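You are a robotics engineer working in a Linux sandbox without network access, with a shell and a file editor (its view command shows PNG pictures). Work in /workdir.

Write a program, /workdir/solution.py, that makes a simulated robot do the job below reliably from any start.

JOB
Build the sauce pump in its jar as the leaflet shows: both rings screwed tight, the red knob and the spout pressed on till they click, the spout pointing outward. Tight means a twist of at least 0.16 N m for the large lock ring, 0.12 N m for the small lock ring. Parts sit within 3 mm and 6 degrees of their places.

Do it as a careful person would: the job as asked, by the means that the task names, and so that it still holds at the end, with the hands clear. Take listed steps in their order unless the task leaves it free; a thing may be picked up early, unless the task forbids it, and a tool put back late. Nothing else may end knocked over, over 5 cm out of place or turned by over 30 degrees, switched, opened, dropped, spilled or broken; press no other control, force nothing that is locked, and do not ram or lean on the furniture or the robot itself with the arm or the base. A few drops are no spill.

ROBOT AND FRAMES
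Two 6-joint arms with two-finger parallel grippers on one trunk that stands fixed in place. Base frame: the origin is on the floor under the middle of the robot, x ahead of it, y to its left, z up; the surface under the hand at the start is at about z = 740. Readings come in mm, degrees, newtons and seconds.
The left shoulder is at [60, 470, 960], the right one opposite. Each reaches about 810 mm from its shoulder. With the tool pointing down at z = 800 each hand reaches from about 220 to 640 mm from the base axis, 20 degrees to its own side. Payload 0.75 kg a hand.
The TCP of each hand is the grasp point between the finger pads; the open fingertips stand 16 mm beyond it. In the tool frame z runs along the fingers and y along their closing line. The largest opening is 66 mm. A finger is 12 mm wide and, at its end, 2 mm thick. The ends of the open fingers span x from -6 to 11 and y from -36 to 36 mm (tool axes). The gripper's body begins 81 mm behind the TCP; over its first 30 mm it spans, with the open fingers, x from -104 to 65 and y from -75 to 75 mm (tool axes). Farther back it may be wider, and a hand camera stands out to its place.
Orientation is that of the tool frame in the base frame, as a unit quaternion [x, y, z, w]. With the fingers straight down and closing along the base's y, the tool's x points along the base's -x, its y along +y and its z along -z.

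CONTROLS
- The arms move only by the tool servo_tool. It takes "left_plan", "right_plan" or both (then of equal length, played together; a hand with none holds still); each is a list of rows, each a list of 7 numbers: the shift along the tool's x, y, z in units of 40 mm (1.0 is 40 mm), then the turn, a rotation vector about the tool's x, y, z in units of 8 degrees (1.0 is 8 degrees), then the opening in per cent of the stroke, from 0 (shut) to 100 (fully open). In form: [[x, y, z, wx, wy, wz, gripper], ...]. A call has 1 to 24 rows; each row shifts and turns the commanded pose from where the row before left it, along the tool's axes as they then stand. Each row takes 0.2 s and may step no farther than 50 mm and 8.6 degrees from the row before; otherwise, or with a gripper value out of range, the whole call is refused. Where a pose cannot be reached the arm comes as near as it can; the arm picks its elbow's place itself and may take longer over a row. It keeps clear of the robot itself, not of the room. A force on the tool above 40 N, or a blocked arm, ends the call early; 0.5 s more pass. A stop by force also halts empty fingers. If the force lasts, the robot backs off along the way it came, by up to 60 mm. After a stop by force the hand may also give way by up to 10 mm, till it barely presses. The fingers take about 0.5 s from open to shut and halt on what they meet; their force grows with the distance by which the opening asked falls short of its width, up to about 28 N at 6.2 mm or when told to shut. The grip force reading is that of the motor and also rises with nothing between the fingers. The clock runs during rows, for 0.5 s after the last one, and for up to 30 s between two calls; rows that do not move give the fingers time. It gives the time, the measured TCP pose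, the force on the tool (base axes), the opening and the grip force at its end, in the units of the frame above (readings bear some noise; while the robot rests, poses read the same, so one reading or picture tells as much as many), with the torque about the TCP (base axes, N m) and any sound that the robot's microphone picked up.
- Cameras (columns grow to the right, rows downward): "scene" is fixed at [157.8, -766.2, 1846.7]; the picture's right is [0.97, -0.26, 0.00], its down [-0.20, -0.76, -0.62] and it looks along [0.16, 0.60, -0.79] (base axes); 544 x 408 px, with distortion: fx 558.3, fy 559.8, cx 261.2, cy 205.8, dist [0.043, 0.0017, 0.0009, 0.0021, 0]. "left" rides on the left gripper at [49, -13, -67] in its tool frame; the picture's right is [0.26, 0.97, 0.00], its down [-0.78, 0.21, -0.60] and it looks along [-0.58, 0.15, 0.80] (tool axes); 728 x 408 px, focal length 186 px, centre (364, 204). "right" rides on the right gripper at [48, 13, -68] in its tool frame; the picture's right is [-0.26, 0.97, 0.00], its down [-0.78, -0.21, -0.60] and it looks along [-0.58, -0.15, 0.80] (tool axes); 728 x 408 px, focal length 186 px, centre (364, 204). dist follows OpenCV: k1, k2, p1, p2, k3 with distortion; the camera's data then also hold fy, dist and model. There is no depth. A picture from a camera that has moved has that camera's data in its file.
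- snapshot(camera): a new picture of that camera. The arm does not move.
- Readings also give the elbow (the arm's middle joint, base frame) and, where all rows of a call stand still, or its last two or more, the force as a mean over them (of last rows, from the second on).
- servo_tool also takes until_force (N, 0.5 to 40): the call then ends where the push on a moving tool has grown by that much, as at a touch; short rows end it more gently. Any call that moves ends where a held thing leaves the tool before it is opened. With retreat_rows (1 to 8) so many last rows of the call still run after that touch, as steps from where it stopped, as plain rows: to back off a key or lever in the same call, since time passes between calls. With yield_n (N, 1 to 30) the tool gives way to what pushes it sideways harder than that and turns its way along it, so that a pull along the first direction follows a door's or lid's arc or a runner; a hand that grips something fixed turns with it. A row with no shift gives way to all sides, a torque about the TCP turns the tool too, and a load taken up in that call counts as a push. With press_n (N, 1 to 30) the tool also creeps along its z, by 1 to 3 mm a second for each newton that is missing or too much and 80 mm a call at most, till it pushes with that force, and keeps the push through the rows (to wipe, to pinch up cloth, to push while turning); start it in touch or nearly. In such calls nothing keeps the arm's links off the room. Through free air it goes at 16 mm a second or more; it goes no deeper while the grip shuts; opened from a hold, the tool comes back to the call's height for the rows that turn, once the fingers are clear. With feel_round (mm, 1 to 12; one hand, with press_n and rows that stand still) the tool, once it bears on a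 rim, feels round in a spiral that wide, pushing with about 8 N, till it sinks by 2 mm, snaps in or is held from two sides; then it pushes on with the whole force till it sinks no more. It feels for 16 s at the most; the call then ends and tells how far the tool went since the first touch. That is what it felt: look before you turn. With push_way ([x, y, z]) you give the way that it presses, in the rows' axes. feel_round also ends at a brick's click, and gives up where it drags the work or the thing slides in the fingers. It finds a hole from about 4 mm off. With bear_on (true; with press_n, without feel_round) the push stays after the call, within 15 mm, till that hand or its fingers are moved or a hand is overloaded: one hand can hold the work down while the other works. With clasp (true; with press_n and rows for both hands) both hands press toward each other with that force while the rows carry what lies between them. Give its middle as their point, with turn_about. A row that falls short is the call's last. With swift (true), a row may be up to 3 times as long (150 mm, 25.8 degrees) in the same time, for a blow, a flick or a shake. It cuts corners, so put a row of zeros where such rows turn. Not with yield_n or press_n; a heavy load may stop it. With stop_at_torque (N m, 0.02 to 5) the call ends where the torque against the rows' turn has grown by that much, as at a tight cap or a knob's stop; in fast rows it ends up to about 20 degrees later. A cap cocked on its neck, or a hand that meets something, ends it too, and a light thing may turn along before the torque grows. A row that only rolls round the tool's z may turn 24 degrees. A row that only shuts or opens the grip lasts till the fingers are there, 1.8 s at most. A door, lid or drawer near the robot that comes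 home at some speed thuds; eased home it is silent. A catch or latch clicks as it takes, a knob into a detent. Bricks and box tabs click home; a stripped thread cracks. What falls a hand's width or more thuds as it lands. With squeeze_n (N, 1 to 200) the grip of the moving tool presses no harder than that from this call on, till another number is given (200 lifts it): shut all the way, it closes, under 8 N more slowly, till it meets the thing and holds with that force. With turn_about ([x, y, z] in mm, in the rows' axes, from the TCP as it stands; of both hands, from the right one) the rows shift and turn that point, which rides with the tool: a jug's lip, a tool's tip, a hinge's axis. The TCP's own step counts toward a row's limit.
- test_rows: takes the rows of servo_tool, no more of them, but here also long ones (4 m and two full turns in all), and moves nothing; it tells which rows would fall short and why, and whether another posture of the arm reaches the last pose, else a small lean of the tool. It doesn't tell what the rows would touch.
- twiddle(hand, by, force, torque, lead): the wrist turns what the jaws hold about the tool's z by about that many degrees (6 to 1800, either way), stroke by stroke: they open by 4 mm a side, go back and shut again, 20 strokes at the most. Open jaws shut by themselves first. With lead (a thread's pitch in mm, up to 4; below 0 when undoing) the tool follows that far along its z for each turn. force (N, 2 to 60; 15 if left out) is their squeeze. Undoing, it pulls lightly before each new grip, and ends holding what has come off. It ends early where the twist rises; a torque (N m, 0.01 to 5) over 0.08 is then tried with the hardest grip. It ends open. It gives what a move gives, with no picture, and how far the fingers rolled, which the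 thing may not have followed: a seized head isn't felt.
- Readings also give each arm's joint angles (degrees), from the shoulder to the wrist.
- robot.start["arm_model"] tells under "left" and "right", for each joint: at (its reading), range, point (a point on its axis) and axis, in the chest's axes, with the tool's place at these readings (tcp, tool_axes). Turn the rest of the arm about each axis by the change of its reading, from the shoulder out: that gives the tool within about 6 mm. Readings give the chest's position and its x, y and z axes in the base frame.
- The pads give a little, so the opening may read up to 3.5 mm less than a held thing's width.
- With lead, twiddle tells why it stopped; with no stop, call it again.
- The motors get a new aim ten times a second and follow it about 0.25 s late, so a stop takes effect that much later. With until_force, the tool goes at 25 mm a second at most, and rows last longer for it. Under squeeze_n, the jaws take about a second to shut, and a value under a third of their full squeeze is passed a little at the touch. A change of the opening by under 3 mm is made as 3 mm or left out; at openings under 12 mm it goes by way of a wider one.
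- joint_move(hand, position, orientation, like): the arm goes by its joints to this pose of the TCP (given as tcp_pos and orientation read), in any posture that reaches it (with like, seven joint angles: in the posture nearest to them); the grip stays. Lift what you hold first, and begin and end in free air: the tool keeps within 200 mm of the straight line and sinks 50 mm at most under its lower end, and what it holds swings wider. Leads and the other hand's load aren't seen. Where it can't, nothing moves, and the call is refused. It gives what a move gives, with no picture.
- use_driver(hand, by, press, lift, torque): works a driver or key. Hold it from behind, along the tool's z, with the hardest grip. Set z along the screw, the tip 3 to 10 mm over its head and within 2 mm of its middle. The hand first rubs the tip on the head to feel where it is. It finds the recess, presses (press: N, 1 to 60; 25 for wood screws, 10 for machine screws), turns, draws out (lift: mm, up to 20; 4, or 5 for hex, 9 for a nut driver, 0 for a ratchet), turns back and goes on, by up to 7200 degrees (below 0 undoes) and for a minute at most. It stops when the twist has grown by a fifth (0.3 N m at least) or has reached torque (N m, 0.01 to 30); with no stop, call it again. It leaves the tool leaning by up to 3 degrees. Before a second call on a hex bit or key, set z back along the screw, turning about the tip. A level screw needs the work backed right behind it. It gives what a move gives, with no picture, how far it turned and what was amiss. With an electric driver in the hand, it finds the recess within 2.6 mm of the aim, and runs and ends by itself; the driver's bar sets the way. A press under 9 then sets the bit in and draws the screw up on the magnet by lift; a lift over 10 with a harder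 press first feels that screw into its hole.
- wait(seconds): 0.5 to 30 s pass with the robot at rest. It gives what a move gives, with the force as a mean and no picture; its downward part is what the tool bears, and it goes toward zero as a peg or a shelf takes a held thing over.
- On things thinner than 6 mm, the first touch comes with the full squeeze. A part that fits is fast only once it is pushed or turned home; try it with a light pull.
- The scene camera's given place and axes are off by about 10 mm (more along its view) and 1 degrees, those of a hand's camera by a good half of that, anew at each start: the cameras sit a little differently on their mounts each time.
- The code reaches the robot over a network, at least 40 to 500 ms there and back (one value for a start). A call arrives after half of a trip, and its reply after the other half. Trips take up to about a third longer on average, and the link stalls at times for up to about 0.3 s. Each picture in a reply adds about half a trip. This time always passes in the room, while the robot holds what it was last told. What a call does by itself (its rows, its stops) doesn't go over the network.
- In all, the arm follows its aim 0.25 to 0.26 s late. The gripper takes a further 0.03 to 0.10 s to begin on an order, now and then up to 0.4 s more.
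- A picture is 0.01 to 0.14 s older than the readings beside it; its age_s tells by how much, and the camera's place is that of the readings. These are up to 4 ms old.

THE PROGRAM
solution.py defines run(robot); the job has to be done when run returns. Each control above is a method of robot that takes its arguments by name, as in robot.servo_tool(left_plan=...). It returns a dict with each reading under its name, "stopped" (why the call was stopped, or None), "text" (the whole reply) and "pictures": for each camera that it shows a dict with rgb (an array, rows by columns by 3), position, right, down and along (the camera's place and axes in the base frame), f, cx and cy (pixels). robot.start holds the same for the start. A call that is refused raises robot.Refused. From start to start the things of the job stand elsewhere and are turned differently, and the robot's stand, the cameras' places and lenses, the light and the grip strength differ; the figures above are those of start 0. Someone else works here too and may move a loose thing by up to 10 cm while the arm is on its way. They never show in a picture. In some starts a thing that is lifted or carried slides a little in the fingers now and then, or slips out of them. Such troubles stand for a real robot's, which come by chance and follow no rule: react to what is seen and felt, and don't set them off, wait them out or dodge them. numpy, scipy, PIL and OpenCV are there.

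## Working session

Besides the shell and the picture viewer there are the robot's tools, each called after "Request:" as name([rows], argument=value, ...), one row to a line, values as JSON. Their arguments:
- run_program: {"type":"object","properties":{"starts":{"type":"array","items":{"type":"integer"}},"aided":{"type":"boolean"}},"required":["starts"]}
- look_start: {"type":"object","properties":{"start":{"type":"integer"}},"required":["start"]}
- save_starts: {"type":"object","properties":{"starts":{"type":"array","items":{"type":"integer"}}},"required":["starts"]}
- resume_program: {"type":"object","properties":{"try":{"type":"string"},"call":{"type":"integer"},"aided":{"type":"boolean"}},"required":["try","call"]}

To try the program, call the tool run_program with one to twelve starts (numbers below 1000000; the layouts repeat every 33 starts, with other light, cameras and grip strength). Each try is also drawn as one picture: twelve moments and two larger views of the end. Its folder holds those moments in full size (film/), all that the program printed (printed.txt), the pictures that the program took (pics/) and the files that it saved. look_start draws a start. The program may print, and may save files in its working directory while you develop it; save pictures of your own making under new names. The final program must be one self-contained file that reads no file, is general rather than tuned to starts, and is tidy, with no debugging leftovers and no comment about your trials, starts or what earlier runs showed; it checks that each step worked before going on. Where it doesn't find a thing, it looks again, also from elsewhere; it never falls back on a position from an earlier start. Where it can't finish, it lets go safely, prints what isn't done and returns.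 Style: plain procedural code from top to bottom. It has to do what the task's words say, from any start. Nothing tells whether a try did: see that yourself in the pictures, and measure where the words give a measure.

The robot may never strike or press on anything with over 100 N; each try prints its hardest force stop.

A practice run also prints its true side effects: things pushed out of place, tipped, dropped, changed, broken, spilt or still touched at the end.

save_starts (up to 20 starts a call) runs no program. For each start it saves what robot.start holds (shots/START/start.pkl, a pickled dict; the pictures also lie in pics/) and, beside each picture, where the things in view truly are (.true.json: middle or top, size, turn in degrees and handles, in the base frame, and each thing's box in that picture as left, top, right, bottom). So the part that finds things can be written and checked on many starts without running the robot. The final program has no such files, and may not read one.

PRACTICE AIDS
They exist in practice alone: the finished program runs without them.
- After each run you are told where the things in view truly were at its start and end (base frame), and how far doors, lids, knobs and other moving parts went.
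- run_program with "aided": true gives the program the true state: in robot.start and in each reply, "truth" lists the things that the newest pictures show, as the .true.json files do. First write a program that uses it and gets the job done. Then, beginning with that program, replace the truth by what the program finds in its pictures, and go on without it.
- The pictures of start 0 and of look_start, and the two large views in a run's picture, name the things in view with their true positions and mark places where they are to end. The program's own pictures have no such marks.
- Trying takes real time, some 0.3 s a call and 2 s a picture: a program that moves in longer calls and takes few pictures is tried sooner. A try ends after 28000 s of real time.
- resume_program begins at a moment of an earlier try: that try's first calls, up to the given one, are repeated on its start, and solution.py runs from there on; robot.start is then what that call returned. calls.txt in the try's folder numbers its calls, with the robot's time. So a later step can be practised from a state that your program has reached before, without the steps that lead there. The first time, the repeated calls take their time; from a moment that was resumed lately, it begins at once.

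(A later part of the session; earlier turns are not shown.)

```bash
cd /workdir; grep -n -E "TROUBLE|SEAT|CHECKPOINT|INSIDE|>>" runs/047_start124/log.txt | cut -c1-200
```

```text
2:  97.0 #50    >> servo_tool None ["left hand out of reach, approached as far as the arm can: row 17 (row 17: the arm would meet the robot's body; short by 5.0 mm and 0.0 degrees)"]
34: 110.8 #58 CHECKPOINT survey
147: 344.4 #217    SEAT body -0.1 tilt 0.6 share 0.51 yaw 179.3
151: 344.4 #217 CHECKPOINT body
170: 370.6 #236    >> servo_tool None ['heard: thud']
174: 382.0 #242    INSIDE large ball [-1.43 -1.11]
176: 382.0 #242 CHECKPOINT large ball
198: 412.5 #266    INSIDE small ball [-1.86 -1.72]
200: 412.5 #266 CHECKPOINT small ball
228: 446.2 #293    INSIDE spring [-1.53 -0.84]
230: 446.2 #293 CHECKPOINT spring
255: 477.6 #317    SEAT rod 4.0 tilt 1.0 share 0.45 yaw 60.7
259: 477.6 #317 CHECKPOINT rod
280: 516.1 #347    >> servo_tool stopped in row 4 (left hand): it sank and bears again, or is held from two sides; the commanded pose is now the measured one ['the left tool went since the first touch
288: 533.5 #356    >> servo_tool None ['the left tool went since the first touch: [-0.2, 1.7, -1.8]']
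293: 557.5 #360    >> servo_tool None ['the left tool went since the first touch: [-0.9, 2.4, 0.0]']
294: 574.4 #361    >> servo_tool stopped in row 3 (left hand): the force on the tool passed its limit at 40 N (the readings are from after the stop); the commanded pose is now the measured one ['stopp
300: 581.2 #367    SEAT lid -6.1 tilt 0.0 share 0.11 yaw 1.8
304: 581.2 #367 TROUBLE the lid does not show in its place
308: 596.9 #376    SEAT lid 0.8 tilt 2.4 share 0.22 yaw -1.4
317: 667.0 #421 TROUBLE the lid is not to be seen
321: 688.4 #430    SEAT lid 1.9 tilt 1.1 share 0.37 yaw -1.2
325: 688.4 #430 CHECKPOINT lid
353: 736.5 #463    SEAT bush 2.3 tilt 0.2 share 0.50 yaw -150.1
357: 736.5 #463 CHECKPOINT bush
380: 782.2 #493    >> servo_tool stopped in row 4 (right hand): it sank and bears again, or is held from two sides; the commanded pose is now the measured one ['the right tool went since the first tou
390: 798.5 #501    SEAT large ring 5.4 tilt 0.4 share 0.23 yaw -179.5
394: 798.5 #501 TROUBLE the large ring does not show in its place
398: 814.9 #510    SEAT large ring -3.3 tilt 0.8 share 0.18 yaw 179.8
407: 884.7 #555 TROUBLE the large ring is not to be seen
411: 906.5 #564    SEAT large ring -1.0 tilt 0.8 share 0.18 yaw 179.8
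422: 977.5 #609 TROUBLE the large ring cannot be picked up
425: 977.5 #609 TROUBLE the large ring cannot be picked up
428: 977.5 #609 TROUBLE the large ring cannot be picked up
431: 977.5 #609 TROUBLE the large ring cannot be picked up
```

```bash
cd /workdir; n=$(grep -n "PRESS spout" runs/047_start122/log.txt | head -1 | cut -d: -f1); sed -n "$((n-8)),$((n+28))p" runs/047_start122/log.txt | cut -c1-200
```

```text
 917.5 #592       truth spout [355.0, 47.0, 908.0] yaw -136.0 tilt 1
 922.7 #597    pump [342.65  69.58 755.69] yaw 0.3 tilt 0.0 moved [-0.18  0.79 -0.88] share 0.41 n 301
 922.7 #597    pump [342.98  69.12 755.13] yaw 0.0 tilt 0.0 moved [ 0.32 -0.47 -0.56] share 0.45 n 123
 922.7 #597    refit spout [379.11  68.5  873.08] yaw -136.6 tilt 0.2 moved [-0.07 -0.08  0.78] share 0.38 n 174
 922.7 #597    SEAT spout 2.0 tilt 0.2 share 0.38 yaw -136.7
 922.7 #597       truth spout [355.0, 47.0, 906.0] yaw -136.0 tilt 0
 922.7 #597       truth jar [341.0, 69.0, 796.0] yaw 1.0 tilt 0
 922.7 #597       truth body [341.0, 69.0, 822.0] yaw 0.0 tilt 0
 922.7 #597 PRESS spout left 2.291332433199029 [377.82  67.78 921.63] yaw 43.4 tilt 180.0
 933.4 #600    pump [342.29  70.84 755.47] yaw 0.8 tilt 0.0 moved [-0.69  1.72 -1.1 ] share 0.31 n 230
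 933.4 #600    pump [342.34  70.8  755.54] yaw 0.7 tilt 0.0 moved [ 0.05 -0.04  0.07] share 0.44 n 63
 933.4 #600    refit spout [378.9   71.27 871.12] yaw -132.9 tilt 0.3 moved [-0.21  0.16 -0.42] share 0.35 n 106
 942.8 #608       settled 3 [ 0.55  0.95 -0.11]
 944.0 #609    width 10.7 29.0
 944.0 #610    in hand spout [-0.02 -0.01 -0.19] [-0.03  0.1  -0.02] share 0.19 n 58
 950.6 #612    pushed 6 None 114.5383187115525 [ 1.2 -1.8  7.8]
 951.7 #613    pushed 12 None 114.23788183078375 [ 0.3 -2.3 17.5]
 952.8 #614    pushed 16 None 114.13780875462942 [-0.4  1.4 17.6]
 953.9 #615    pushed 20 None 113.94484039415954 [ 2.6 -2.  21.9]
 953.9 #616    >> servo_tool None ['heard: snap']
 955.0 #616    pushed 23 snap 112.84486529932633 [ 1.4 -2.7 23.3]
 961.3 #622    pump [341.69  70.95 754.87] yaw 0.9 tilt 0.0 moved [-0.64  0.15 -1.7 ] share 0.38 n 290
 961.3 #622    pump [341.64  70.8  754.93] yaw 0.8 tilt 0.0 moved [-0.05 -0.15  0.05] share 0.34 n 91
 961.3 #622    refit spout [378.31  70.89 872.2 ] yaw -2.6 tilt 0.4 moved [ 0.38 -0.39  1.28] share 0.32 n 212
 961.3 #622    SEAT spout 1.3 tilt 0.4 share 0.32 yaw -3.3
 961.3 #622       truth spout [408.0, 67.0, 905.0] yaw -4.0 tilt 0
 961.3 #622       truth jar [341.0, 69.0, 796.0] yaw 1.0 tilt 0
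 961.3 #622       truth body [341.0, 69.0, 822.0] yaw 0.0 tilt 0
 961.3 #622 CHECKPOINT spout
 961.3 #622 PICK knob right cost 6.9 [ 361.47 -197.43  760.64] yaw -60.0 tilt 156.0 [0. 0. 0.]
 970.4 #625    refit knob [ 360.27 -194.71  740.22] yaw -75.0 tilt 0.0 moved [-0.38  0.24 -0.06] share 0.72 n 108
 970.4 #625    sighted knob share 0.72 colour 0.93
 970.4 #625       truth knob [359.0, -195.0, 751.0] yaw -129.0 tilt 0
 971.9 #627    refit knob [ 360.41 -195.01  740.44] yaw -75.0 tilt 0.0 moved [0.32 0.05 0.22] share 0.66 n 113
 971.9 #627    sighted knob share 0.66 colour 0.92
 971.9 #627       truth knob [359.0, -195.0, 751.0] yaw -129.0 tilt 0
 975.9 #630       settled 0 [-0.27 -0.32 -0.81]
```

```bash
cd /workdir; sed -n 260,412p runs/047_start124/log.txt | cut -c1-230
```

```text
 477.6 #317 PICK lid left cost 15.4 [474.44 190.01 770.61] yaw 111.9 tilt 139.0 [0. 0. 0.]
 481.2 #319    refit lid [484.05 176.76 745.72] yaw -69.1 tilt 0.0 moved [-4.83  3.96  3.09] share 0.60 n 208
 481.2 #319    sighted lid share 0.60 colour 0.72
 481.2 #319       truth lid [485.0, 170.0, 751.0] yaw -69.0 tilt 0
 482.6 #321    refit lid [484.48 176.84 745.76] yaw -69.1 tilt 0.0 moved [0.08 0.43 0.04] share 0.55 n 220
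 482.6 #321    sighted lid share 0.55 colour 0.91
 482.6 #321       truth lid [485.0, 170.0, 751.0] yaw -69.0 tilt 0
 487.2 #325       settled 1 [-0.27  0.19 -1.39]
 488.8 #326    width 49.4 32.2
 490.2 #328    in hand lid [0.91 1.92 0.01] [-0.07 -0.52 -0.46] share 0.48 n 216
 496.5 #330    in hand lid [ 0.02  0.05 -0.07] [-0.18 -0.03  0.03] share 0.50 n 218
 496.5 #330    pump [315.91  10.2  757.13] yaw -93.9 tilt 0.0 moved [0. 0. 0.] share 0.00 n 0
 496.5 #330    pump [315.91  10.2  757.13] yaw -93.9 tilt 0.0 moved [0. 0. 0.] share 0.00 n 0
 499.3 #332    in hand lid [-0.    0.06 -0.  ] [0.07 0.01 0.13] share 0.49 n 218
 505.2 #337       settled 2 [ 0.4   0.08 -1.3 ]
 505.2 #337    GATE lid 197.5 err [ 3.19 -2.28 -5.2 ] tilt 0 lean 41
 506.5 #338    past gate 189.1 [ 0.4  1.  -0.2]
 514.6 #345       settled 3 [ 1.96 -2.15  5.57]
 514.6 #345    GATE lid 127.0 err [ 3.11 -2.8  -5.57] tilt 1 lean 41
 516.1 #346    past gate 137.3 [-5.8  8.5 34.1]
 516.1 #347    >> servo_tool stopped in row 4 (left hand): it sank and bears again, or is held from two sides; the commanded pose is now the measured one ['the left tool went since the first touch: [-5.6, 6.1, -33.4]', 'stopped in
 520.5 #347    felt 103.4 [ 1.9 -2.3 -1. ]
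 520.5 #347       truth lid [312.0, 5.0, 866.0] yaw -92.0 tilt 3
 526.0 #352       settled 2 [ 0.35  0.42 -0.25]
 526.0 #352    GATE lid 97 err [ 0.53 -2.09 -3.75] tilt 1 lean 41
 527.3 #353    past gate 100.4 [-0.6  6.8 11.1]
 533.5 #355    worked 94.2 [-2.3  6.8 12.2]
 533.5 #355       truth lid [317.0, 5.0, 857.0] yaw -92.0 tilt 0
 533.5 #356    >> servo_tool None ['the left tool went since the first touch: [-0.2, 1.7, -1.8]']
 551.4 #357    worked 92.5 [ 4.  -3.1 12.6]
 551.4 #357       truth lid [317.0, 7.0, 857.0] yaw -91.0 tilt 0
 557.5 #359    worked 92.3 [ 1.9  5.5 17. ]
 557.5 #359       truth lid [321.0, 11.0, 857.0] yaw -89.0 tilt 0
 557.5 #360    >> servo_tool None ['the left tool went since the first touch: [-0.9, 2.4, 0.0]']
 574.4 #361    >> servo_tool stopped in row 3 (left hand): the force on the tool passed its limit at 40 N (the readings are from after the stop); the commanded pose is now the measured one ['stopped in row 3 (left hand): the force
 575.8 #361    worked 91.5 [-3.3  6.1  6.1]
 575.8 #361       truth lid [321.0, 13.0, 857.0] yaw -89.0 tilt 0
 581.2 #367    pump [318.8   12.16 755.22] yaw -94.8 tilt 0.0 moved [-2.15  2.75 -1.92] share 0.17 n 174
 581.2 #367    pump [318.9   12.15 755.16] yaw -94.9 tilt 0.0 moved [ 0.    0.1  -0.06] share 0.18 n 199
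 581.2 #367    refit lid [317.04  10.36 839.08] yaw -93.1 tilt 0.0 moved [-0.16  0.39 -8.05] share 0.11 n 138
 581.2 #367    SEAT lid -6.1 tilt 0.0 share 0.11 yaw 1.8
 581.2 #367       truth lid [321.0, 13.0, 857.0] yaw -89.0 tilt 0
 581.2 #367       truth jar [321.0, 14.0, 796.0] yaw -89.0 tilt 0
 581.2 #367       truth body [321.0, 13.0, 822.0] yaw -89.0 tilt 0
 581.2 #367 TROUBLE the lid does not show in its place
 596.9 #376    pump [319.89  16.66 762.5 ] yaw -92.1 tilt 0.0 moved [-4.58  0.6   5.37] share 0.28 n 440
 596.9 #376    pump [320.01  16.96 762.68] yaw -91.8 tilt 0.0 moved [-0.3   0.11  0.18] share 0.28 n 446
 596.9 #376    refit lid [320.67  13.51 853.49] yaw -93.2 tilt 2.4 moved [-1.43  0.94  8.33] share 0.22 n 475
 596.9 #376    SEAT lid 0.8 tilt 2.4 share 0.22 yaw -1.4
 596.9 #376       truth lid [321.0, 13.0, 857.0] yaw -89.0 tilt 0
 596.9 #376       truth jar [321.0, 14.0, 796.0] yaw -89.0 tilt 0
 596.9 #376       truth body [321.0, 13.0, 822.0] yaw -89.0 tilt 0
 596.9 #376 SEARCH lid [316.65  10.22 858.13]
 609.3 #384    found 0.0 [0. 0. 0.] yaw 0.0 tilt 0.0
 609.3 #384       truth lid [321.0, 13.0, 857.0] yaw -89.0 tilt 0
 667.0 #421    found 0.0 [0. 0. 0.] yaw 0.0 tilt 0.0
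 667.0 #421       truth lid [321.0, 13.0, 857.0] yaw -89.0 tilt 0
 667.0 #421 TROUBLE the lid is not to be seen
 688.4 #430    pump [321.1   17.08 762.25] yaw -89.6 tilt 0.0 moved [-0.15  1.09  5.12] share 0.37 n 456
 688.4 #430    pump [321.17  17.11 762.32] yaw -89.3 tilt 0.0 moved [-0.03  0.07  0.06] share 0.36 n 456
 688.4 #430    refit lid [320.99  17.37 854.19] yaw -90.5 tilt 1.1 moved [-0.37  0.24  1.51] share 0.37 n 517
 688.4 #430    SEAT lid 1.9 tilt 1.1 share 0.37 yaw -1.2
 688.4 #430       truth lid [321.0, 13.0, 857.0] yaw -89.0 tilt 0
 688.4 #430       truth jar [321.0, 14.0, 796.0] yaw -89.0 tilt 0
 688.4 #430       truth body [321.0, 13.0, 822.0] yaw -89.0 tilt 0
 688.4 #430 CHECKPOINT lid
 688.4 #430 PICK bush left cost 10.5 [321.92 155.17 768.94] yaw -90.0 tilt 165.0 [0. 0. 0.]
 697.2 #433    refit bush [320.89 150.49 740.48] yaw 0.0 tilt 0.0 moved [-1.03  0.1   0.15] share 0.29 n 147
 697.2 #433    sighted bush share 0.29 colour 1.00
 697.2 #433       truth bush [323.0, 148.0, 751.0] yaw -163.0 tilt 0
 698.6 #435    refit bush [321.53 149.62 740.46] yaw 0.0 tilt 0.0 moved [ 0.64 -0.87 -0.02] share 0.31 n 155
 698.6 #435    sighted bush share 0.31 colour 1.00
 698.6 #435       truth bush [323.0, 148.0, 751.0] yaw -163.0 tilt 0
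 702.1 #438       settled 0 [-0.31  0.62 -0.06]
 703.2 #439    width 16.2 32.9
 704.7 #441    in hand bush [-0.91  1.52 -0.02] [ 0.07 -1.03 -0.01] share 0.30 n 142
 715.6 #444    in hand bush [0.02 0.09 0.47] [0.01 0.15 0.  ] share 0.32 n 143
 715.6 #444    pump [320.79  14.31 761.59] yaw -90.0 tilt 0.0 moved [ 2.79 -0.42  4.45] share 0.39 n 168
 715.6 #444    pump [320.87  14.26 761.93] yaw -89.9 tilt 0.0 moved [0.05 0.08 0.34] share 0.49 n 62
 717.5 #446    in hand bush [-0.02  0.04  0.48] [ 0.04 -0.09  0.01] share 0.36 n 143
 717.5 #446    pump [320.59  14.26 762.06] yaw -90.1 tilt 0.0 moved [ 0.   -0.28  4.93] share 0.43 n 231
 717.5 #446    pump [320.75  14.27 762.36] yaw -90.0 tilt 0.0 moved [-0.01  0.16  0.3 ] share 0.50 n 62
 722.3 #450       settled 1 [ 0.45 -0.24 -0.86]
 722.3 #450    GATE bush 197.5 err [1.1  0.19 4.01] tilt 2 lean -16
 723.8 #451    past gate 187.5 [ 0.1 -1.   1.8]
 729.7 #456       settled 2 [-0.22 -0.45 -0.34]
 729.7 #456    GATE bush 132.0 err [-0.03 -0.49  3.99] tilt 2 lean -16
 731.0 #457    past gate 125.1 [-0.3  0.2  0.9]
 732.0 #458    down 123.4 [-0.2 -0.1  1.1]
 732.0 #458       truth bush [319.0, 43.0, 895.0] yaw -44.0 tilt 2
 736.5 #463    pump [320.7   13.85 764.08] yaw -90.1 tilt 0.0 moved [ 0.42 -0.05  6.95] share 0.38 n 265
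 736.5 #463    pump [321.02  13.83 764.19] yaw -89.9 tilt 0.0 moved [0.02 0.32 0.12] share 0.49 n 47
 736.5 #463    refit bush [320.    44.02 891.22] yaw 120.0 tilt 0.2 moved [0.16 0.78 4.16] share 0.50 n 221
 736.5 #463    SEAT bush 2.3 tilt 0.2 share 0.50 yaw -150.1
 736.5 #463       truth bush [320.0, 43.0, 892.0] yaw -44.0 tilt 0
 736.5 #463       truth jar [321.0, 14.0, 796.0] yaw -89.0 tilt 0
 736.5 #463       truth body [321.0, 13.0, 822.0] yaw -89.0 tilt 0
 736.5 #463 CHECKPOINT bush
 736.5 #463 PICK large ring right cost 16.3 [ 725.51 -230.59  766.37] yaw -165.0 tilt 139.0 [0. 0. 0.]
 747.6 #467    refit large ring [ 728.84 -229.04  742.73] yaw -0.0 tilt 0.0 moved [-2.18  0.07  0.97] share 0.44 n 163
 747.6 #467    sighted large ring share 0.44 colour 0.98
 747.6 #467       truth large ring [733.0, -222.0, 754.0] yaw 107.0 tilt 0
 749.0 #469    refit large ring [ 728.58 -228.97  743.06] yaw 0.0 tilt 0.0 moved [-0.27  0.07  0.33] share 0.43 n 166
 749.0 #469    sighted large ring share 0.43 colour 0.96
 749.0 #469       truth large ring [733.0, -222.0, 754.0] yaw 107.0 tilt 0
 752.9 #472       settled 0 [ 0.37 -0.14  0.81]
 754.5 #473    width 47.5 33.4
 755.9 #475    in hand large ring [ 1.35 -0.09 -0.4 ] [ 0.17 -0.26 -0.01] share 0.47 n 169
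 765.0 #478    in hand large ring [ 0.01  0.14 -0.06] [-0.05  0.14  0.01] share 0.36 n 168
 765.0 #478    pump [319.46  11.52 756.82] yaw -90.1 tilt 0.0 moved [ 2.3  -1.57 -0.31] share 0.54 n 45
 765.0 #478    pump [319.44  11.47 756.86] yaw -90.1 tilt 0.0 moved [ 0.05 -0.01  0.04] share 0.54 n 19
 767.3 #480    in hand large ring [ 0.02 -0.09 -0.05] [-0.1   0.12 -0.01] share 0.37 n 169
 767.3 #480    pump [318.59  10.15 758.56] yaw -90.0 tilt 0.0 moved [ 1.32 -0.85  1.43] share 0.43 n 183
 767.3 #480    pump [318.46   9.88 758.7 ] yaw -90.0 tilt 0.0 moved [ 0.27 -0.13  0.14] share 0.47 n 115
 774.6 #486       settled 3 [0.08 0.22 1.17]
 774.6 #486    GATE large ring 197.5 err [ 1.85  0.09 -1.67] tilt 0 lean 41
 776.0 #487    past gate 189.4 [ 0.4 -0.2 -0.2]
 780.7 #491       settled 1 [-0.07  0.09  0.09]
 780.7 #491    GATE large ring 136 err [ 2.03 -0.13 -1.09] tilt 0 lean 41
 782.2 #492    past gate 132.7 [-1.1 -2.   5.1]
 782.2 #493    >> servo_tool stopped in row 4 (right hand): it sank and bears again, or is held from two sides; the commanded pose is now the measured one ['the right tool went since the first touch: [0.1, 2.7, -8.2]', 'stopped in
 790.5 #493    felt 124.5 [-0.2 -1.3  1.5]
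 790.5 #493       truth large ring [321.0, 48.0, 894.0] yaw -164.0 tilt 13
 791.6 #494    down 124.3 [-2.  -1.5  3.5]
 791.6 #494       truth large ring [321.0, 47.0, 894.0] yaw -164.0 tilt 13
 792.7 #495    down 124.2 [-0.1  1.6  6. ]
 792.7 #495       truth large ring [320.0, 47.0, 894.0] yaw -163.0 tilt 13
 798.5 #501    pump [318.8   11.31 759.93] yaw -90.5 tilt 0.0 moved [-1.43  0.35  2.8 ] share 0.53 n 78
 798.5 #501    pump [318.84  11.35 760.1 ] yaw -90.5 tilt 0.0 moved [-0.05  0.03  0.17] share 0.30 n 30
 798.5 #501    refit large ring [319.12  40.43 883.53] yaw 90.0 tilt 0.4 moved [ 0.55 -0.65  6.84] share 0.23 n 203
 798.5 #501    SEAT large ring 5.4 tilt 0.4 share 0.23 yaw -179.5
 798.5 #501       truth large ring [320.0, 46.0, 894.0] yaw -163.0 tilt 13
 798.5 #501       truth jar [321.0, 14.0, 796.0] yaw -89.0 tilt 0
 798.5 #501       truth body [321.0, 14.0, 822.0] yaw -89.0 tilt 0
 798.5 #501 TROUBLE the large ring does not show in its place
 814.9 #510    pump [321.09  17.02 762.42] yaw -90.1 tilt 0.0 moved [-5.68  2.2   5.29] share 0.30 n 797
 814.9 #510    pump [321.03  17.44 762.01] yaw -89.8 tilt 0.0 moved [-0.42 -0.06 -0.42] share 0.36 n 307
 814.9 #510    refit large ring [318.12  41.45 876.71] yaw 90.0 tilt 0.8 moved [ 0.09  0.96 -1.39] share 0.18 n 385
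 814.9 #510    SEAT large ring -3.3 tilt 0.8 share 0.18 yaw 179.8
 814.9 #510       truth large ring [320.0, 46.0, 894.0] yaw -163.0 tilt 13
 814.9 #510       truth jar [321.0, 14.0, 796.0] yaw -89.0 tilt 0
 814.9 #510       truth body [321.0, 14.0, 822.0] yaw -89.0 tilt 0
 814.9 #510 SEARCH large ring [318.46  39.88 890.7 ]
 826.3 #518    found 0.11508041475765922 [287.02 114.66 875.41] yaw 94.1 tilt 86.5
 826.3 #518       truth large ring [320.0, 46.0, 894.0] yaw -163.0 tilt 13
 884.7 #555    found 0.0873418417266608 [668.81 -11.89 765.52] yaw -174.7 tilt 94.7
 884.7 #555       truth large ring [320.0, 46.0, 894.0] yaw -163.0 tilt 13
 884.7 #555 TROUBLE the large ring is not to be seen
 906.5 #564    pump [320.53  18.39 762.96] yaw -90.1 tilt 0.0 moved [-0.96 -0.49  5.83] share 0.31 n 778
 906.5 #564    pump [320.68  18.1  762.33] yaw -89.8 tilt 0.0 moved [ 0.29  0.15 -0.62] share 0.34 n 286
 906.5 #564    refit large ring [321.26  48.28 879.3 ] yaw 90.0 tilt 0.8 moved [ 0.84 -0.34 -0.71] share 0.18 n 466
 906.5 #564    SEAT large ring -1.0 tilt 0.8 share 0.18 yaw 179.8
 906.5 #564       truth large ring [320.0, 46.0, 894.0] yaw -163.0 tilt 13
```

```bash
cd /workdir; sed -n 1,150p runs/047_start124/log.txt | cut -c1-200 | grep -v "truth \(large\|small\|first\|second\|knob\|spout\|bush\)" | head -120
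```

```text
  68.6 #48 SEARCH body [228.4  340.25 806.09]
  97.0 #50    >> servo_tool None ["left hand out of reach, approached as far as the arm can: row 17 (row 17: the arm would meet the robot's body; short by 5.0 mm and 0.0 degrees)"]
 110.8 #58    found 0.19485944837600316 [336.31 258.49 742.51] yaw -105.1 tilt 0.0
 110.8 #58       truth body [336.0, 255.0, 806.0] yaw -106.0 tilt 0
 110.8 #58 FOUND lid [482.18 170.8  742.62] yaw -68.1 tilt 0.0
 110.8 #58       truth lid [485.0, 170.0, 751.0] yaw -69.0 tilt 0
 110.8 #58 FOUND jar [514.11 -43.44 742.98] yaw 87.6 tilt 0.0
 110.8 #58       truth jar [515.0, -40.0, 796.0] yaw -92.0 tilt 0
 110.8 #58 FOUND drying block [ 551.44 -225.2   742.93] yaw 89.5 tilt 0.0
 110.8 #58 FOUND knob [ 337.77 -174.08  742.15] yaw -0.0 tilt 0.0
 110.8 #58 FOUND rod [536.78 310.4  740.87] yaw -0.0 tilt 0.0
 110.8 #58       truth rod [538.0, 308.0, 798.0] yaw 109.0 tilt 0
 110.8 #58 FOUND bush [321.92 150.39 740.33] yaw 0.0 tilt 0.0
 110.8 #58 FOUND first collar [625.07 -97.72 741.13] yaw 0.0 tilt 0.0
 110.8 #58 FOUND second collar [338.86  65.81 740.15] yaw -0.0 tilt 0.0
 110.8 #58 FOUND spout [ 498.16 -221.21  758.19] yaw -139.8 tilt 101.0
 110.8 #58 FOUND large ring [ 731.02 -229.11  741.75] yaw 0.0 tilt 0.0
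 110.8 #58 FOUND small ring [ 322.72 -297.93  741.26] yaw 0.0 tilt 0.0
 110.8 #58 FOUND spring [613.53 -53.01 740.44] yaw -0.0 tilt 0.0
 110.8 #58       truth spring [614.0, -48.0, 762.0] yaw 167.0 tilt 0
 110.8 #58 FOUND large ball [288.53 -39.36 740.82] yaw 0.0 tilt 0.0
 110.8 #58 FOUND small ball [345.83 -56.72 740.4 ] yaw 0.0 tilt 0.0
 110.8 #58 FOUND body [336.31 258.49 741.13] yaw -105.1 tilt 0.0
 110.8 #58       truth body [336.0, 255.0, 806.0] yaw -106.0 tilt 0
 110.8 #58 CHECKPOINT survey
 110.8 #58 STATION [318.    12.   742.98] ['second collar', 'large ball', 'small ball'] right
 110.8 #58 PICK second collar right cost 6.7 [338.69  65.52 758.82] yaw -120.0 tilt 168.0 [0. 0. 0.]
 121.4 #60    refit second collar [340.96  61.99 740.65] yaw -0.0 tilt 0.0 moved [ 2.11 -3.82  0.5 ] share 0.49 n 82
 121.4 #60    sighted second collar share 0.49 colour 0.64
 122.7 #62    refit second collar [342.01  64.55 741.35] yaw -0.0 tilt 0.0 moved [1.04 2.56 0.7 ] share 0.42 n 86
 122.7 #62    sighted second collar share 0.42 colour 0.57
 124.1 #64    refit second collar [340.65  61.96 741.72] yaw -0.0 tilt 0.0 moved [-1.36 -2.59  0.37] share 0.54 n 86
 124.1 #64    sighted second collar share 0.54 colour 0.67
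 125.4 #66    refit second collar [340.48  61.97 742.2 ] yaw -0.0 tilt 0.0 moved [-0.17  0.    0.48] share 0.57 n 88
 125.4 #66    sighted second collar share 0.57 colour 0.56
 129.1 #69       settled 0 [-0.26 -0.18  0.45]
 130.2 #70    width 21.9 33.4
 131.6 #72    in hand second collar [ 0.52 -0.38  0.1 ] [-0.04 -1.53 -0.  ] share 0.55 n 70
 131.6 #72 PARK second collar [ 420.   -315.    741.13] yaw -120.0 tilt 0.0
 137.5 #74    in hand second collar [0.02 0.02 0.18] [ 0.01 -1.29  0.  ] share 0.59 n 70
 141.5 #77    set [ 421.45 -316.26  740.7 ] yaw -120.4 tilt 0.2 [-0.3  0.5  3.5]
 144.4 #80    refit second collar [ 421.55 -314.65  741.76] yaw -120.0 tilt 0.0 moved [-1.33 -0.37  0.63] share 0.71 n 76
 144.4 #80    sighted second collar share 0.71 colour 0.61
 144.4 #80 STATION [318.     0.   742.98] ['large ball', 'small ball'] right
 144.4 #80 PICK large ball right cost 5.0 [289.53 -37.63 760.82] yaw -120.0 tilt 180.0 [0. 0. 0.]
 152.0 #82    refit large ball [288.83 -38.78 740.8 ] yaw 0.0 tilt 0.0 moved [ 0.3   0.58 -0.03] share 0.64 n 21
 152.0 #82    sighted large ball share 0.64 colour 0.72
 153.4 #84    refit large ball [288.88 -38.42 740.5 ] yaw 0.0 tilt 0.0 moved [ 0.05  0.36 -0.3 ] share 0.61 n 23
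 153.4 #84    sighted large ball share 0.61 colour 0.68
 157.0 #87       settled 0 [0.08 0.16 0.24]
 158.1 #88    width 17.3 33.2
 159.6 #90    in hand large ball [-0.23 -0.03  0.02] [-0.01 -0.2   0.  ] share 0.20 n 30
 159.6 #90 PARK large ball [ 360.   -240.    741.13] yaw 15.0 tilt 0.0
 163.4 #92    in hand large ball [-0.   -0.05  0.41] [ 0.02 -0.05  0.01] share 0.25 n 30
 167.2 #95    set [ 360.34 -239.56  740.38] yaw 14.9 tilt 0.2 [-1.4 -0.9  1.1]
 170.2 #98    refit large ball [ 360.24 -239.95  740.91] yaw 15.0 tilt 0.0 moved [-0.34 -0.97 -0.22] share 0.66 n 22
 170.2 #98    sighted large ball share 0.66 colour 0.76
 170.2 #98 STATION [318.     0.   742.98] ['small ball'] right
 170.2 #98 PICK small ball right cost 5.3 [346.35 -54.79 758.9 ] yaw -105.0 tilt 180.0 [0. 0. 0.]
 175.3 #100    refit small ball [345.4  -55.94 740.29] yaw 0.0 tilt 0.0 moved [-0.42  0.78 -0.1 ] share 0.63 n 16
 175.3 #100    sighted small ball share 0.63 colour 1.00
 176.7 #102    refit small ball [345.56 -56.05 740.14] yaw 0.0 tilt 0.0 moved [ 0.16 -0.11 -0.15] share 0.57 n 17
 176.7 #102    sighted small ball share 0.57 colour 0.94
 180.4 #105       settled 0 [ 0.14 -0.22  0.17]
 181.5 #106    width 12.2 33.0
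 183.0 #108    in hand small ball [ 1.17 -0.27  0.07] [0.03 0.21 0.02] share 0.26 n 21
 183.0 #108 PARK small ball [ 285.   -225.    741.13] yaw -60.0 tilt 0.0
 186.7 #110    in hand small ball [-0.02 -0.02 -0.04] [ 0.   -0.07  0.  ] share 0.17 n 21
 190.6 #113    set [ 284.43 -226.24  739.99] yaw -60.1 tilt 0.3 [ 0.2 -0.5  0.7]
 193.5 #116    refit small ball [ 283.48 -226.25  741.26] yaw -60.0 tilt 0.0 moved [-0.06 -0.96  0.12] share 0.63 n 16
 193.5 #116    sighted small ball share 0.63 colour 0.97
 193.5 #116 STATION [318.     0.   742.98] [] right
 193.5 #116 SLIDE right [-196.11   43.44   -0.  ] [470.95 -34.21 848.16] yaw -92.4 tilt 168.0
 198.3 #118    refit jar [513.16 -44.96 744.48] yaw 87.7 tilt 0.0 moved [-1.56  0.88  1.5 ] share 0.58 n 124
 198.3 #118    sighted jar share 0.58 colour 0.30
 198.3 #118       truth jar [515.0, -40.0, 796.0] yaw -92.0 tilt 0
 199.7 #120    refit jar [513.24 -45.29 744.57] yaw 87.6 tilt 0.0 moved [-0.33 -0.08  0.09] share 0.52 n 128
 199.7 #120    sighted jar share 0.52 colour 0.26
 199.7 #120       truth jar [515.0, -40.0, 796.0] yaw -92.0 tilt 0
 203.7 #123       settled 0 [ 0.19 -0.41  0.73]
 205.8 #125    slid 0.00 [ 3.08 -3.   -0.66] force [-4.88  1.08  9.  ] read [ 4.3  0.8 -9.9] 2.7
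 207.2 #126    slid 0.10 [-5.83  1.35 -0.46] force [-4.42  0.63  9.  ] read [12.7  7.5 -5.7] 2.7
 208.9 #127    slid 0.20 [-5.15  1.63 -0.67] force [-5.29  0.83  9.  ] read [10.7  2.6 -7.5] 2.7
 210.6 #128    slid 0.30 [-1.53  0.01 -0.58] force [-6.07  1.08  9.  ] read [12.3  6.  -7.2] 2.7
 212.0 #129    slid 0.40 [-0.19 -1.92 -0.66] force [-6.3   1.08  9.  ] read [11.1  5.4 -6.9] 2.7
 213.5 #130    slid 0.50 [ 0.2  -2.03 -0.68] force [-6.33  0.79  9.  ] read [  7.1   2.3 -11.3] 2.7
 215.0 #131    slid 0.60 [-0.33 -1.83 -0.92] force [-6.3   0.49  9.  ] read [ 9.7  5.3 -6.5] 2.7
 216.4 #132    slid 0.70 [ 0.47 -2.34 -0.92] force [-6.34  0.21  9.  ] read [ 9.1  6.7 -6.7] 2.7
 217.9 #133    slid 0.80 [-1.48 -0.66 -0.87] force [-6.27 -0.14  9.  ] read [ 8.9  5.4 -8.7] 2.7
 219.4 #134    slid 0.90 [-0.16 -1.29 -1.08] force [-6.5  -0.24  9.  ] read [ 8.5  5.3 -8.4] 2.7
 220.8 #135    slid 1.00 [ 0.33 -2.   -1.03] force [-6.52 -0.43  9.  ] read [ 6.6  4.5 -8.8] 2.7
 221.9 #136    slid 1.00 [ 1.1  -2.   -0.94] force [-6.47 -0.73  9.  ] read [ 6.4  3.5 -9.3] 2.7
 226.1 #140    refit jar [315.91   1.65 743.62] yaw 86.4 tilt 0.0 moved [ 1.59  0.02 -0.94] share 0.56 n 126
 226.1 #140    sighted jar share 0.56 colour 0.21
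 226.1 #140       truth jar [317.0, 3.0, 796.0] yaw -93.0 tilt 0
 226.1 #140 PICK body left cost 4.9 [345.53 286.04 870.13] yaw 134.9 tilt 180.0 [0. 0. 0.]
 234.4 #143    refit body [335.93 258.67 741.1 ] yaw -106.2 tilt 0.0 moved [-0.08 -0.41 -0.03] share 0.39 n 128
 234.4 #143    sighted body share 0.39 colour 0.45
 234.4 #143       truth body [336.0, 255.0, 806.0] yaw -106.0 tilt 0
 235.8 #145    refit body [335.98 258.6  740.68] yaw -106.1 tilt 0.0 moved [ 0.05  0.06 -0.42] share 0.38 n 128
 235.8 #145    sighted body share 0.38 colour 0.45
 235.8 #145       truth body [336.0, 255.0, 806.0] yaw -106.0 tilt 0
 235.8 #145 SEARCH body [335.93 258.67 807.1 ]
 246.8 #153    found 0.12137772699319026 [334.62 260.16 743.9 ] yaw -105.9 tilt 0.0
 246.8 #153       truth body [336.0, 255.0, 806.0] yaw -106.0 tilt 0
 304.9 #190    found 0.10550436620193533 [334.73 259.98 743.7 ] yaw -105.8 tilt 0.0
 304.9 #190       truth body [336.0, 255.0, 806.0] yaw -106.0 tilt 0
 316.4 #195       settled 0 [-0.18 -0.3  -0.03]
 317.5 #196    width 35.6 32.7
 318.9 #198    in hand body [2.89 1.59 0.18] [-0.25  0.29 -0.65] share 0.39 n 125
 324.3 #200    in hand body [0.12 0.   3.01] [-0.23  0.47  0.  ] share 0.46 n 128
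 324.3 #200    pump [315.14   7.23 759.43] yaw 86.5 tilt 0.0 moved [5.53 1.12 2.3 ] share 0.52 n 93
 324.3 #200    pump [315.18   7.35 759.85] yaw 86.5 tilt 0.0 moved [ 0.11 -0.04  0.42] share 0.54 n 93
 326.2 #202    in hand body [-0.02  0.02  0.2 ] [-0.14 -0.02 -0.01] share 0.45 n 128
 326.2 #202    pump [315.14   9.03 758.78] yaw 86.5 tilt 0.0 moved [1.67 0.14 1.65] share 0.47 n 179
 326.2 #202    pump [315.15   9.22 758.89] yaw 86.5 tilt 0.0 moved [ 0.2  -0.01  0.11] share 0.49 n 179
 334.4 #209       settled 3 [0.57 0.02 0.65]
 334.4 #209    GATE body 96 err [-2.79  0.66 -4.65] tilt 1 lean -0
 335.8 #210    past gate 84.2 [ 0.6 -0.7 -2.8]
 338.7 #211    down 4.4 [ 0.6 -0.7  4.1]
```

```bash
cd /workdir; cat src/c_calib.py; cat src/b_cam.py
```

```text
# ---------------------------------------------------------------- calibration

def find_mount(hand, views):
    """Finds where the camera sits on the hand from the outline of the fingers."""
    line = np.array(FINGER_EDGES) + [0, views[0]["width"] / 2, 0]
    lines = [piece * [1, side, 1] for side in (1, -1) for piece in (line[:2], line[1:3], line[3:])]
    shape = {**make_shape(finger_solids(views[0]["width"]), lines, []), "solids": []}
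    tries = [(start, *fit_edges(shape, [view["tool"] @ start for view in views], views, [4, 4, 4] + [0.007] * 3, ["fingers"], 40))
             for start in map(make_pose, [np.zeros(3), *(6 * np.eye(3)), *(-6 * np.eye(3))])]
    start, correction, share, _ = max(tries, key=lambda found: found[2])
    arms[hand]["mount"] = inverse(start @ correction) @ arms[hand]["mount"]
    return share


def find_features(view, pitch):
    """SIFT features of the picture as a camera would see it that looks ahead and down by the pitch."""
    size, focal = 900, 290.0
    axes = (turn(1, np.radians(90 + pitch)) @ turn(2, -np.pi / 2)).T @ view["pose"][:3, :3]
    flat = (np.dstack(np.meshgrid(np.arange(size), np.arange(size))) - size / 2) / focal
    rays = np.dstack([flat, np.ones((size, size))]) @ axes
    pixels = (rays[..., :2] / np.maximum(rays[..., 2:], 1e-3) * view["f"] + view["centre"]).astype(np.float32)
    grey = cv2.remap(cv2.cvtColor(view["rgb"], cv2.COLOR_RGB2GRAY), pixels, None, cv2.INTER_CUBIC)
    mask = cv2.erode(cv2.remap(finger_mask(view), pixels, None, cv2.INTER_NEAREST), np.ones((11, 11)))
    sift = cv2.SIFT_create(900, contrastThreshold=0.025)
    points = {point.pt: cv2.KeyPoint(*point.pt, point.size, 0, point.response, point.octave) for point in sift.detect(grey, mask)}
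    points, words = sift.compute(grey, [point for point in points.values() if point.size > 2.2])
    if words is None:
        return np.zeros((0, 3)), np.zeros((0, 128), np.float32)
    flat = (np.array([point.pt for point in points]) - 0.25 - size / 2) / focal
    return unit(np.column_stack([flat, np.ones(len(flat))]) @ axes), np.sqrt(words / words.sum(1, keepdims=True).clip(1))


def plane_miss(first, second, baseline):
    """How far two rays are from meeting, as an angle."""
    across_first, across_second = np.cross(baseline, first), np.cross(baseline, second)
    size = np.sqrt((across_first ** 2).sum(-1) + (across_second ** 2).sum(-1))
    return (across_first * second).sum(-1) / np.maximum(size, 1e-9)


def match_features(views, features):
    pairs = []
    for i in range(len(views)):
        for j in range(i):
            (rays_i, words_i), (rays_j, words_j) = features[i], features[j]
            pose_i, pose_j = views[i]["pose"], views[j]["pose"]
            if min(len(rays_i), len(rays_j)) < 10 or not 30 < np.linalg.norm(pose_i[:3, 3] - pose_j[:3, 3]) < 450:
                continue
            likeness = words_i @ words_j.T
            rows, best = np.arange(len(rays_i)), likeness.argmax(1)
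            top, mutual = likeness[rows, best], likeness.argmax(0)[best] == rows
            likeness[rows, best] = 0
            miss = plane_miss(rays_i @ pose_i[:3, :3].T, rays_j[best] @ pose_j[:3, :3].T, pose_j[:3, 3] - pose_i[:3, 3])
            good = np.flatnonzero(mutual & (1 - top < 0.5 * (1 - likeness.max(1))) & (top > 0.92) & (abs(miss) < 0.2))
            pairs += [(i, j, *rays_i[k], *rays_j[best[k]]) for k in good[:: 1 + len(good) // 80]]
    return np.array(pairs).reshape(-1, 8)


def calibrate(views):
    """Finds the joint offsets with which the rays of matched features meet; returns how many do."""
    for hand in HANDS:
        find_mount(hand, [place_view(view) for view in views if view["hand"] == hand][:6])
    mounts = [arms[hand]["mount"] for hand in HANDS]
    pairs = np.vstack([match_features(views, [find_features(place_view(view), pitch) for view in views]) for pitch in (30, 90)])
    first, second = pairs[:, 0].astype(int), pairs[:, 1].astype(int)

    def misses(values):
        for hand, mount, own in zip(HANDS, mounts, values.reshape(2, -1)):
            arms[hand].update(offsets=own[:6], mount=mount @ small_pose(own[6:12]), base=own[12:])
        poses = np.array([place_view(view)["pose"] for view in views])
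        return plane_miss(np.einsum("nij,nj->ni", poses[first, :3, :3], pairs[:, 2:5]),
                          np.einsum("nij,nj->ni", poses[second, :3, :3], pairs[:, 5:8]),
                          poses[second, :3, 3] - poses[first, :3, 3])

    spread = np.tile(np.r_[np.radians([1, 0.2, 0.2, 2.5, 2.5, 2.5]), [0.3] * 3, np.radians([0.15] * 3), [1.5] * 3], 2)
    values, _ = robust_fit(misses, np.zeros(30), spread / 8, np.r_[np.geomspace(0.06, 0.002, 14), [0.002] * 4])
    state["calibration"] = values, misses(values)
    return (abs(misses(values)) < 0.003).sum()


# ---------------------------------------------------------------- pictures

def place_view(view):
    view["tool"] = true_pose(view["hand"], view["joints"])
    view["pose"] = view["tool"] @ arms[view["hand"]]["mount"]
    return view


def pixel_rays(view, pixels):
    flat = (np.asarray(pixels, float) - view["centre"]) / view["f"]
    return unit(np.concatenate([flat, np.ones_like(flat[..., :1])], -1))


def project(view, points):
    local = (points - view["pose"][:3, 3]) @ view["pose"][:3, :3]
    return local[..., :2] / np.maximum(local[..., 2:], 1e-3) * view["f"] + view["centre"]


def sample(image, pixels):
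    pixels = pixels.astype(np.float32)
    return cv2.remap(image, pixels[..., 0], pixels[..., 1], cv2.INTER_LINEAR, borderMode=cv2.BORDER_REPLICATE)


def tones(view):
    """The picture as log brightness, green over red and green over blue."""
    if "tones" not in view:
        red, green, blue = np.log(cv2.GaussianBlur(view["rgb"].astype(np.float32), (0, 0), 0.6) + 25).transpose(2, 0, 1)
        view["tones"] = np.dstack([0.3 * red + 0.5 * green + 0.2 * blue, green - red, green - blue])
    return view["tones"]


@cache
def finger_solids(width):
    solids = []
    for side in (1, -1):
        rings = [np.array([[x, side * (width / 2 + y), z] for x, y in
                           ((back, inner), (front, inner), (front, outer), (back, outer))])
                 for z, back, front, inner, outer in FINGER]
        solids += [solid(low, high) for low, high in zip(rings[1:], rings)]
    return solids


def mask_of(view, things):
    """1 where the picture shows something else than the things, each given as (pose, solids)."""
    mask = np.ones(view["rgb"].shape[:2], np.uint8)
    for pose, solids in things:
        for piece in solids:
            corners = apply(pose, np.vstack(piece["rings"]))
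            corners = project(view, corners[(corners - view["pose"][:3, 3]) @ view["pose"][:3, 2] > 1])
            if len(corners):
                cv2.fillConvexPoly(mask, cv2.convexHull(np.clip(corners, -9000, 9000).round().astype(np.int32)), 0)
    return cv2.erode(mask, np.ones((7, 7)))


def finger_mask(view):
    if "clear" not in view:
        view["clear"] = mask_of(view, [(view["tool"], finger_solids(view["width"]))])
    return view["clear"]


# ---------------------------------------------------------------- fitting shapes to edges

def hidden(points, eye, solids, margin):
    """Which points have one of the convex solids, grown by the margin, between them and the eye."""
    result = np.zeros(len(points), bool)
    for piece in solids:
        normals, offsets = piece["planes"][:, :3], piece["planes"][:, 3] - margin
        here, there = points @ normals.T + offsets, normals @ eye + offsets
        share = here / np.where(here == there, 1e-9, here - there)
        result |= np.where(here > there, share, 0).max(1).clip(0) < np.where(here <= there, share, 1).min(1).clip(None, 1)
    return result


def along(line, spacing):
    """Evenly spaced points of a polyline, with its direction at each."""
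    lengths = np.r_[0, np.cumsum(np.linalg.norm(np.diff(line, axis=0), axis=1))]
    count = int(np.clip(lengths[-1] / spacing, 2, 70))
    places = (np.arange(count) + 0.5) / count * lengths[-1]
    before, after = (np.array([np.interp(places + step, lengths, axis) for axis in line.T]).T for step in (-0.5, 0.5))
    return np.hstack([(before + after) / 2, unit(after - before)])


def visible_edges(shape, pose, view, names):
    """Points and directions of the shape's edges that the view can show, in the shape's frame."""
    eye = apply(inverse(pose), view["pose"][:3, 3])
    spacing = max(1.5, 3 * np.linalg.norm(eye - shape["middle"]) / view["f"])
    lines = list(shape["lines"])
    for piece in shape["sides"]:
        low, high = piece["rings"]
        facing = piece["planes"][:-2] @ np.r_[eye, 1] > 0
        lines += [np.array([low[k], high[k]]) for k in np.flatnonzero(facing != np.roll(facing, 1))]
    if "mirror" in shape:
        axis = unit(unit(eye - shape["middle"]) + pose[2, :3])
        lines.append(shape["middle"] + shape["mirror"] * (0.6 * axis + Rotation.align_vectors(axis, UP)[0].apply(circle(0.8, 0))))
    edges = np.vstack([along(line, spacing) for line in lines])
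    if "mirror" not in shape:
        edges = edges[~hidden(edges[:, :3], eye, shape["solids"], -0.25)]
    for name, (place, solids) in {"fingers": (view["tool"], finger_solids(view["width"])), **view["things"]}.items():
        if name not in names:
            local = inverse(place)
            edges = edges[~hidden(apply(local @ pose, edges[:, :3]), apply(local, view["pose"][:3, 3]), solids, 0.7)]
    pixels = project(view, apply(pose, edges[:, :3]))
    return edges[((pixels > 3) & (pixels < np.array(view["rgb"].shape[1::-1]) - 4)).all(1)]


def edge_profiles(shape, pose, view, names, reach, frame):
    """For each edge point: how its picture moves with the pose, and the contrast across the edge."""
    edges = visible_edges(shape, pose, view, names)
    points = edges[:, :3]
    pixels = project(view, apply(pose, points))
    way = unit(project(view, apply(pose, points + 0.1 * edges[:, 3:])) - pixels)
    across = way[:, ::-1] * [1, -1]
    slopes = [((project(view, apply(pose @ nudge(frame, step), points)) - pixels) * across).sum(1) / 1e-4
              for step in np.eye(6) * 1e-4]
    steps = np.arange(-2 * reach - 1, 2 * reach + 2) / 2
    if len(points) == 0:
        return np.zeros((0, 6)), np.zeros((0, len(steps) - 2))
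    places = pixels[:, None] + across[:, None] * steps[:, None]
    values = sum(sample(tones(view), places + shift * way[:, None]) for shift in (-1, 0, 1)) / 3
    return np.array(slopes).T, np.linalg.norm((values[:, 2:] - values[:, :-2]) * shape["channels"], axis=2)


def fit_edges(shape, poses, views, spread, names, search, frame=None):
    """Moves the shape of the named things, posed for each view, onto the edges in the pictures.

    spread is how far it may be off, along and about the axes of the frame, or else of the room.
    Returns the correction, the share of edge points that were found, and their number.
    """
    frame = make_pose(0 * UP, poses[0][:3, :3].T) if frame is None else frame
    spread, moved = np.asarray(spread, float) + 1e-6, np.zeros(6)
    random = np.random.default_rng(0)
    for stage, reach in enumerate((search, 5, 4) if search else (5, 4)):
        found = [edge_profiles(shape, pose @ nudge(frame, moved), view, names, reach, frame)
                 for pose, view in zip(poses, views)]
        slopes, contrast = np.vstack([f[0] for f in found]) * spread, np.vstack([f[1] for f in found])
        if len(slopes) < 8:
            return np.eye(4), 0.0, 0
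        strength = contrast ** 2 / (contrast ** 2 + 0.07 ** 2)
        rows, offsets, guess = np.arange(len(slopes)), np.arange(-2 * reach, 2 * reach + 1) / 2, np.zeros(6)
        if search and stage == 0:
            some = rows[:: 1 + len(rows) // 400]
            crowd = np.zeros((1, 6))
            for width, blur in ((1, reach / 4), (0.4, reach / 6), (0.15, reach / 12), (0.05, 1)):
                smooth = ndimage.gaussian_filter1d(strength, blur) - ndimage.gaussian_filter1d(strength, 4 * blur + 4)
                smooth[:, [0, -1]] = 0
                crowd = np.vstack([crowd, np.resize(crowd, (900, 6)) + width * random.normal(size=(900, 6))])
                columns = np.clip(2 * (crowd @ slopes[some].T + reach) + 0.5, 0, 4 * reach).astype(int)
                crowd = crowd[np.argsort(0.002 * (crowd ** 2).sum(1) - smooth[some, columns].mean(1))[:20]]
            guess = crowd[0]
        for scale in (1.5, 1.0, 0.7, 0.7):
            weighted = np.sqrt(contrast) * np.exp(-0.5 * ((offsets - (slopes @ guess)[:, None]) / (1.5 * scale)) ** 2)
            weighted[:, 1:-1] *= (contrast[:, 1:-1] >= contrast[:, 2:]) & (contrast[:, 1:-1] > contrast[:, :-2])
            best = weighted[:, 1:-1].argmax(1) + 1
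            before, peak, after = (contrast[rows, best + k] for k in (-1, 0, 1))
            target = offsets[best] + np.clip(0.25 * (after - before) / np.maximum(2 * peak - before - after, 1e-6), -0.3, 0.3)
            support = strength[rows, best] / (1 + ((target - slopes @ guess) / scale) ** 2) ** 2
            weights = support * 0.5
            guess = np.linalg.solve(slopes.T @ (slopes * weights[:, None]) + np.eye(6), slopes.T @ (weights * target) - moved / spread)
        moved += guess * spread
    return nudge(frame, moved), support.mean(), len(support)
```

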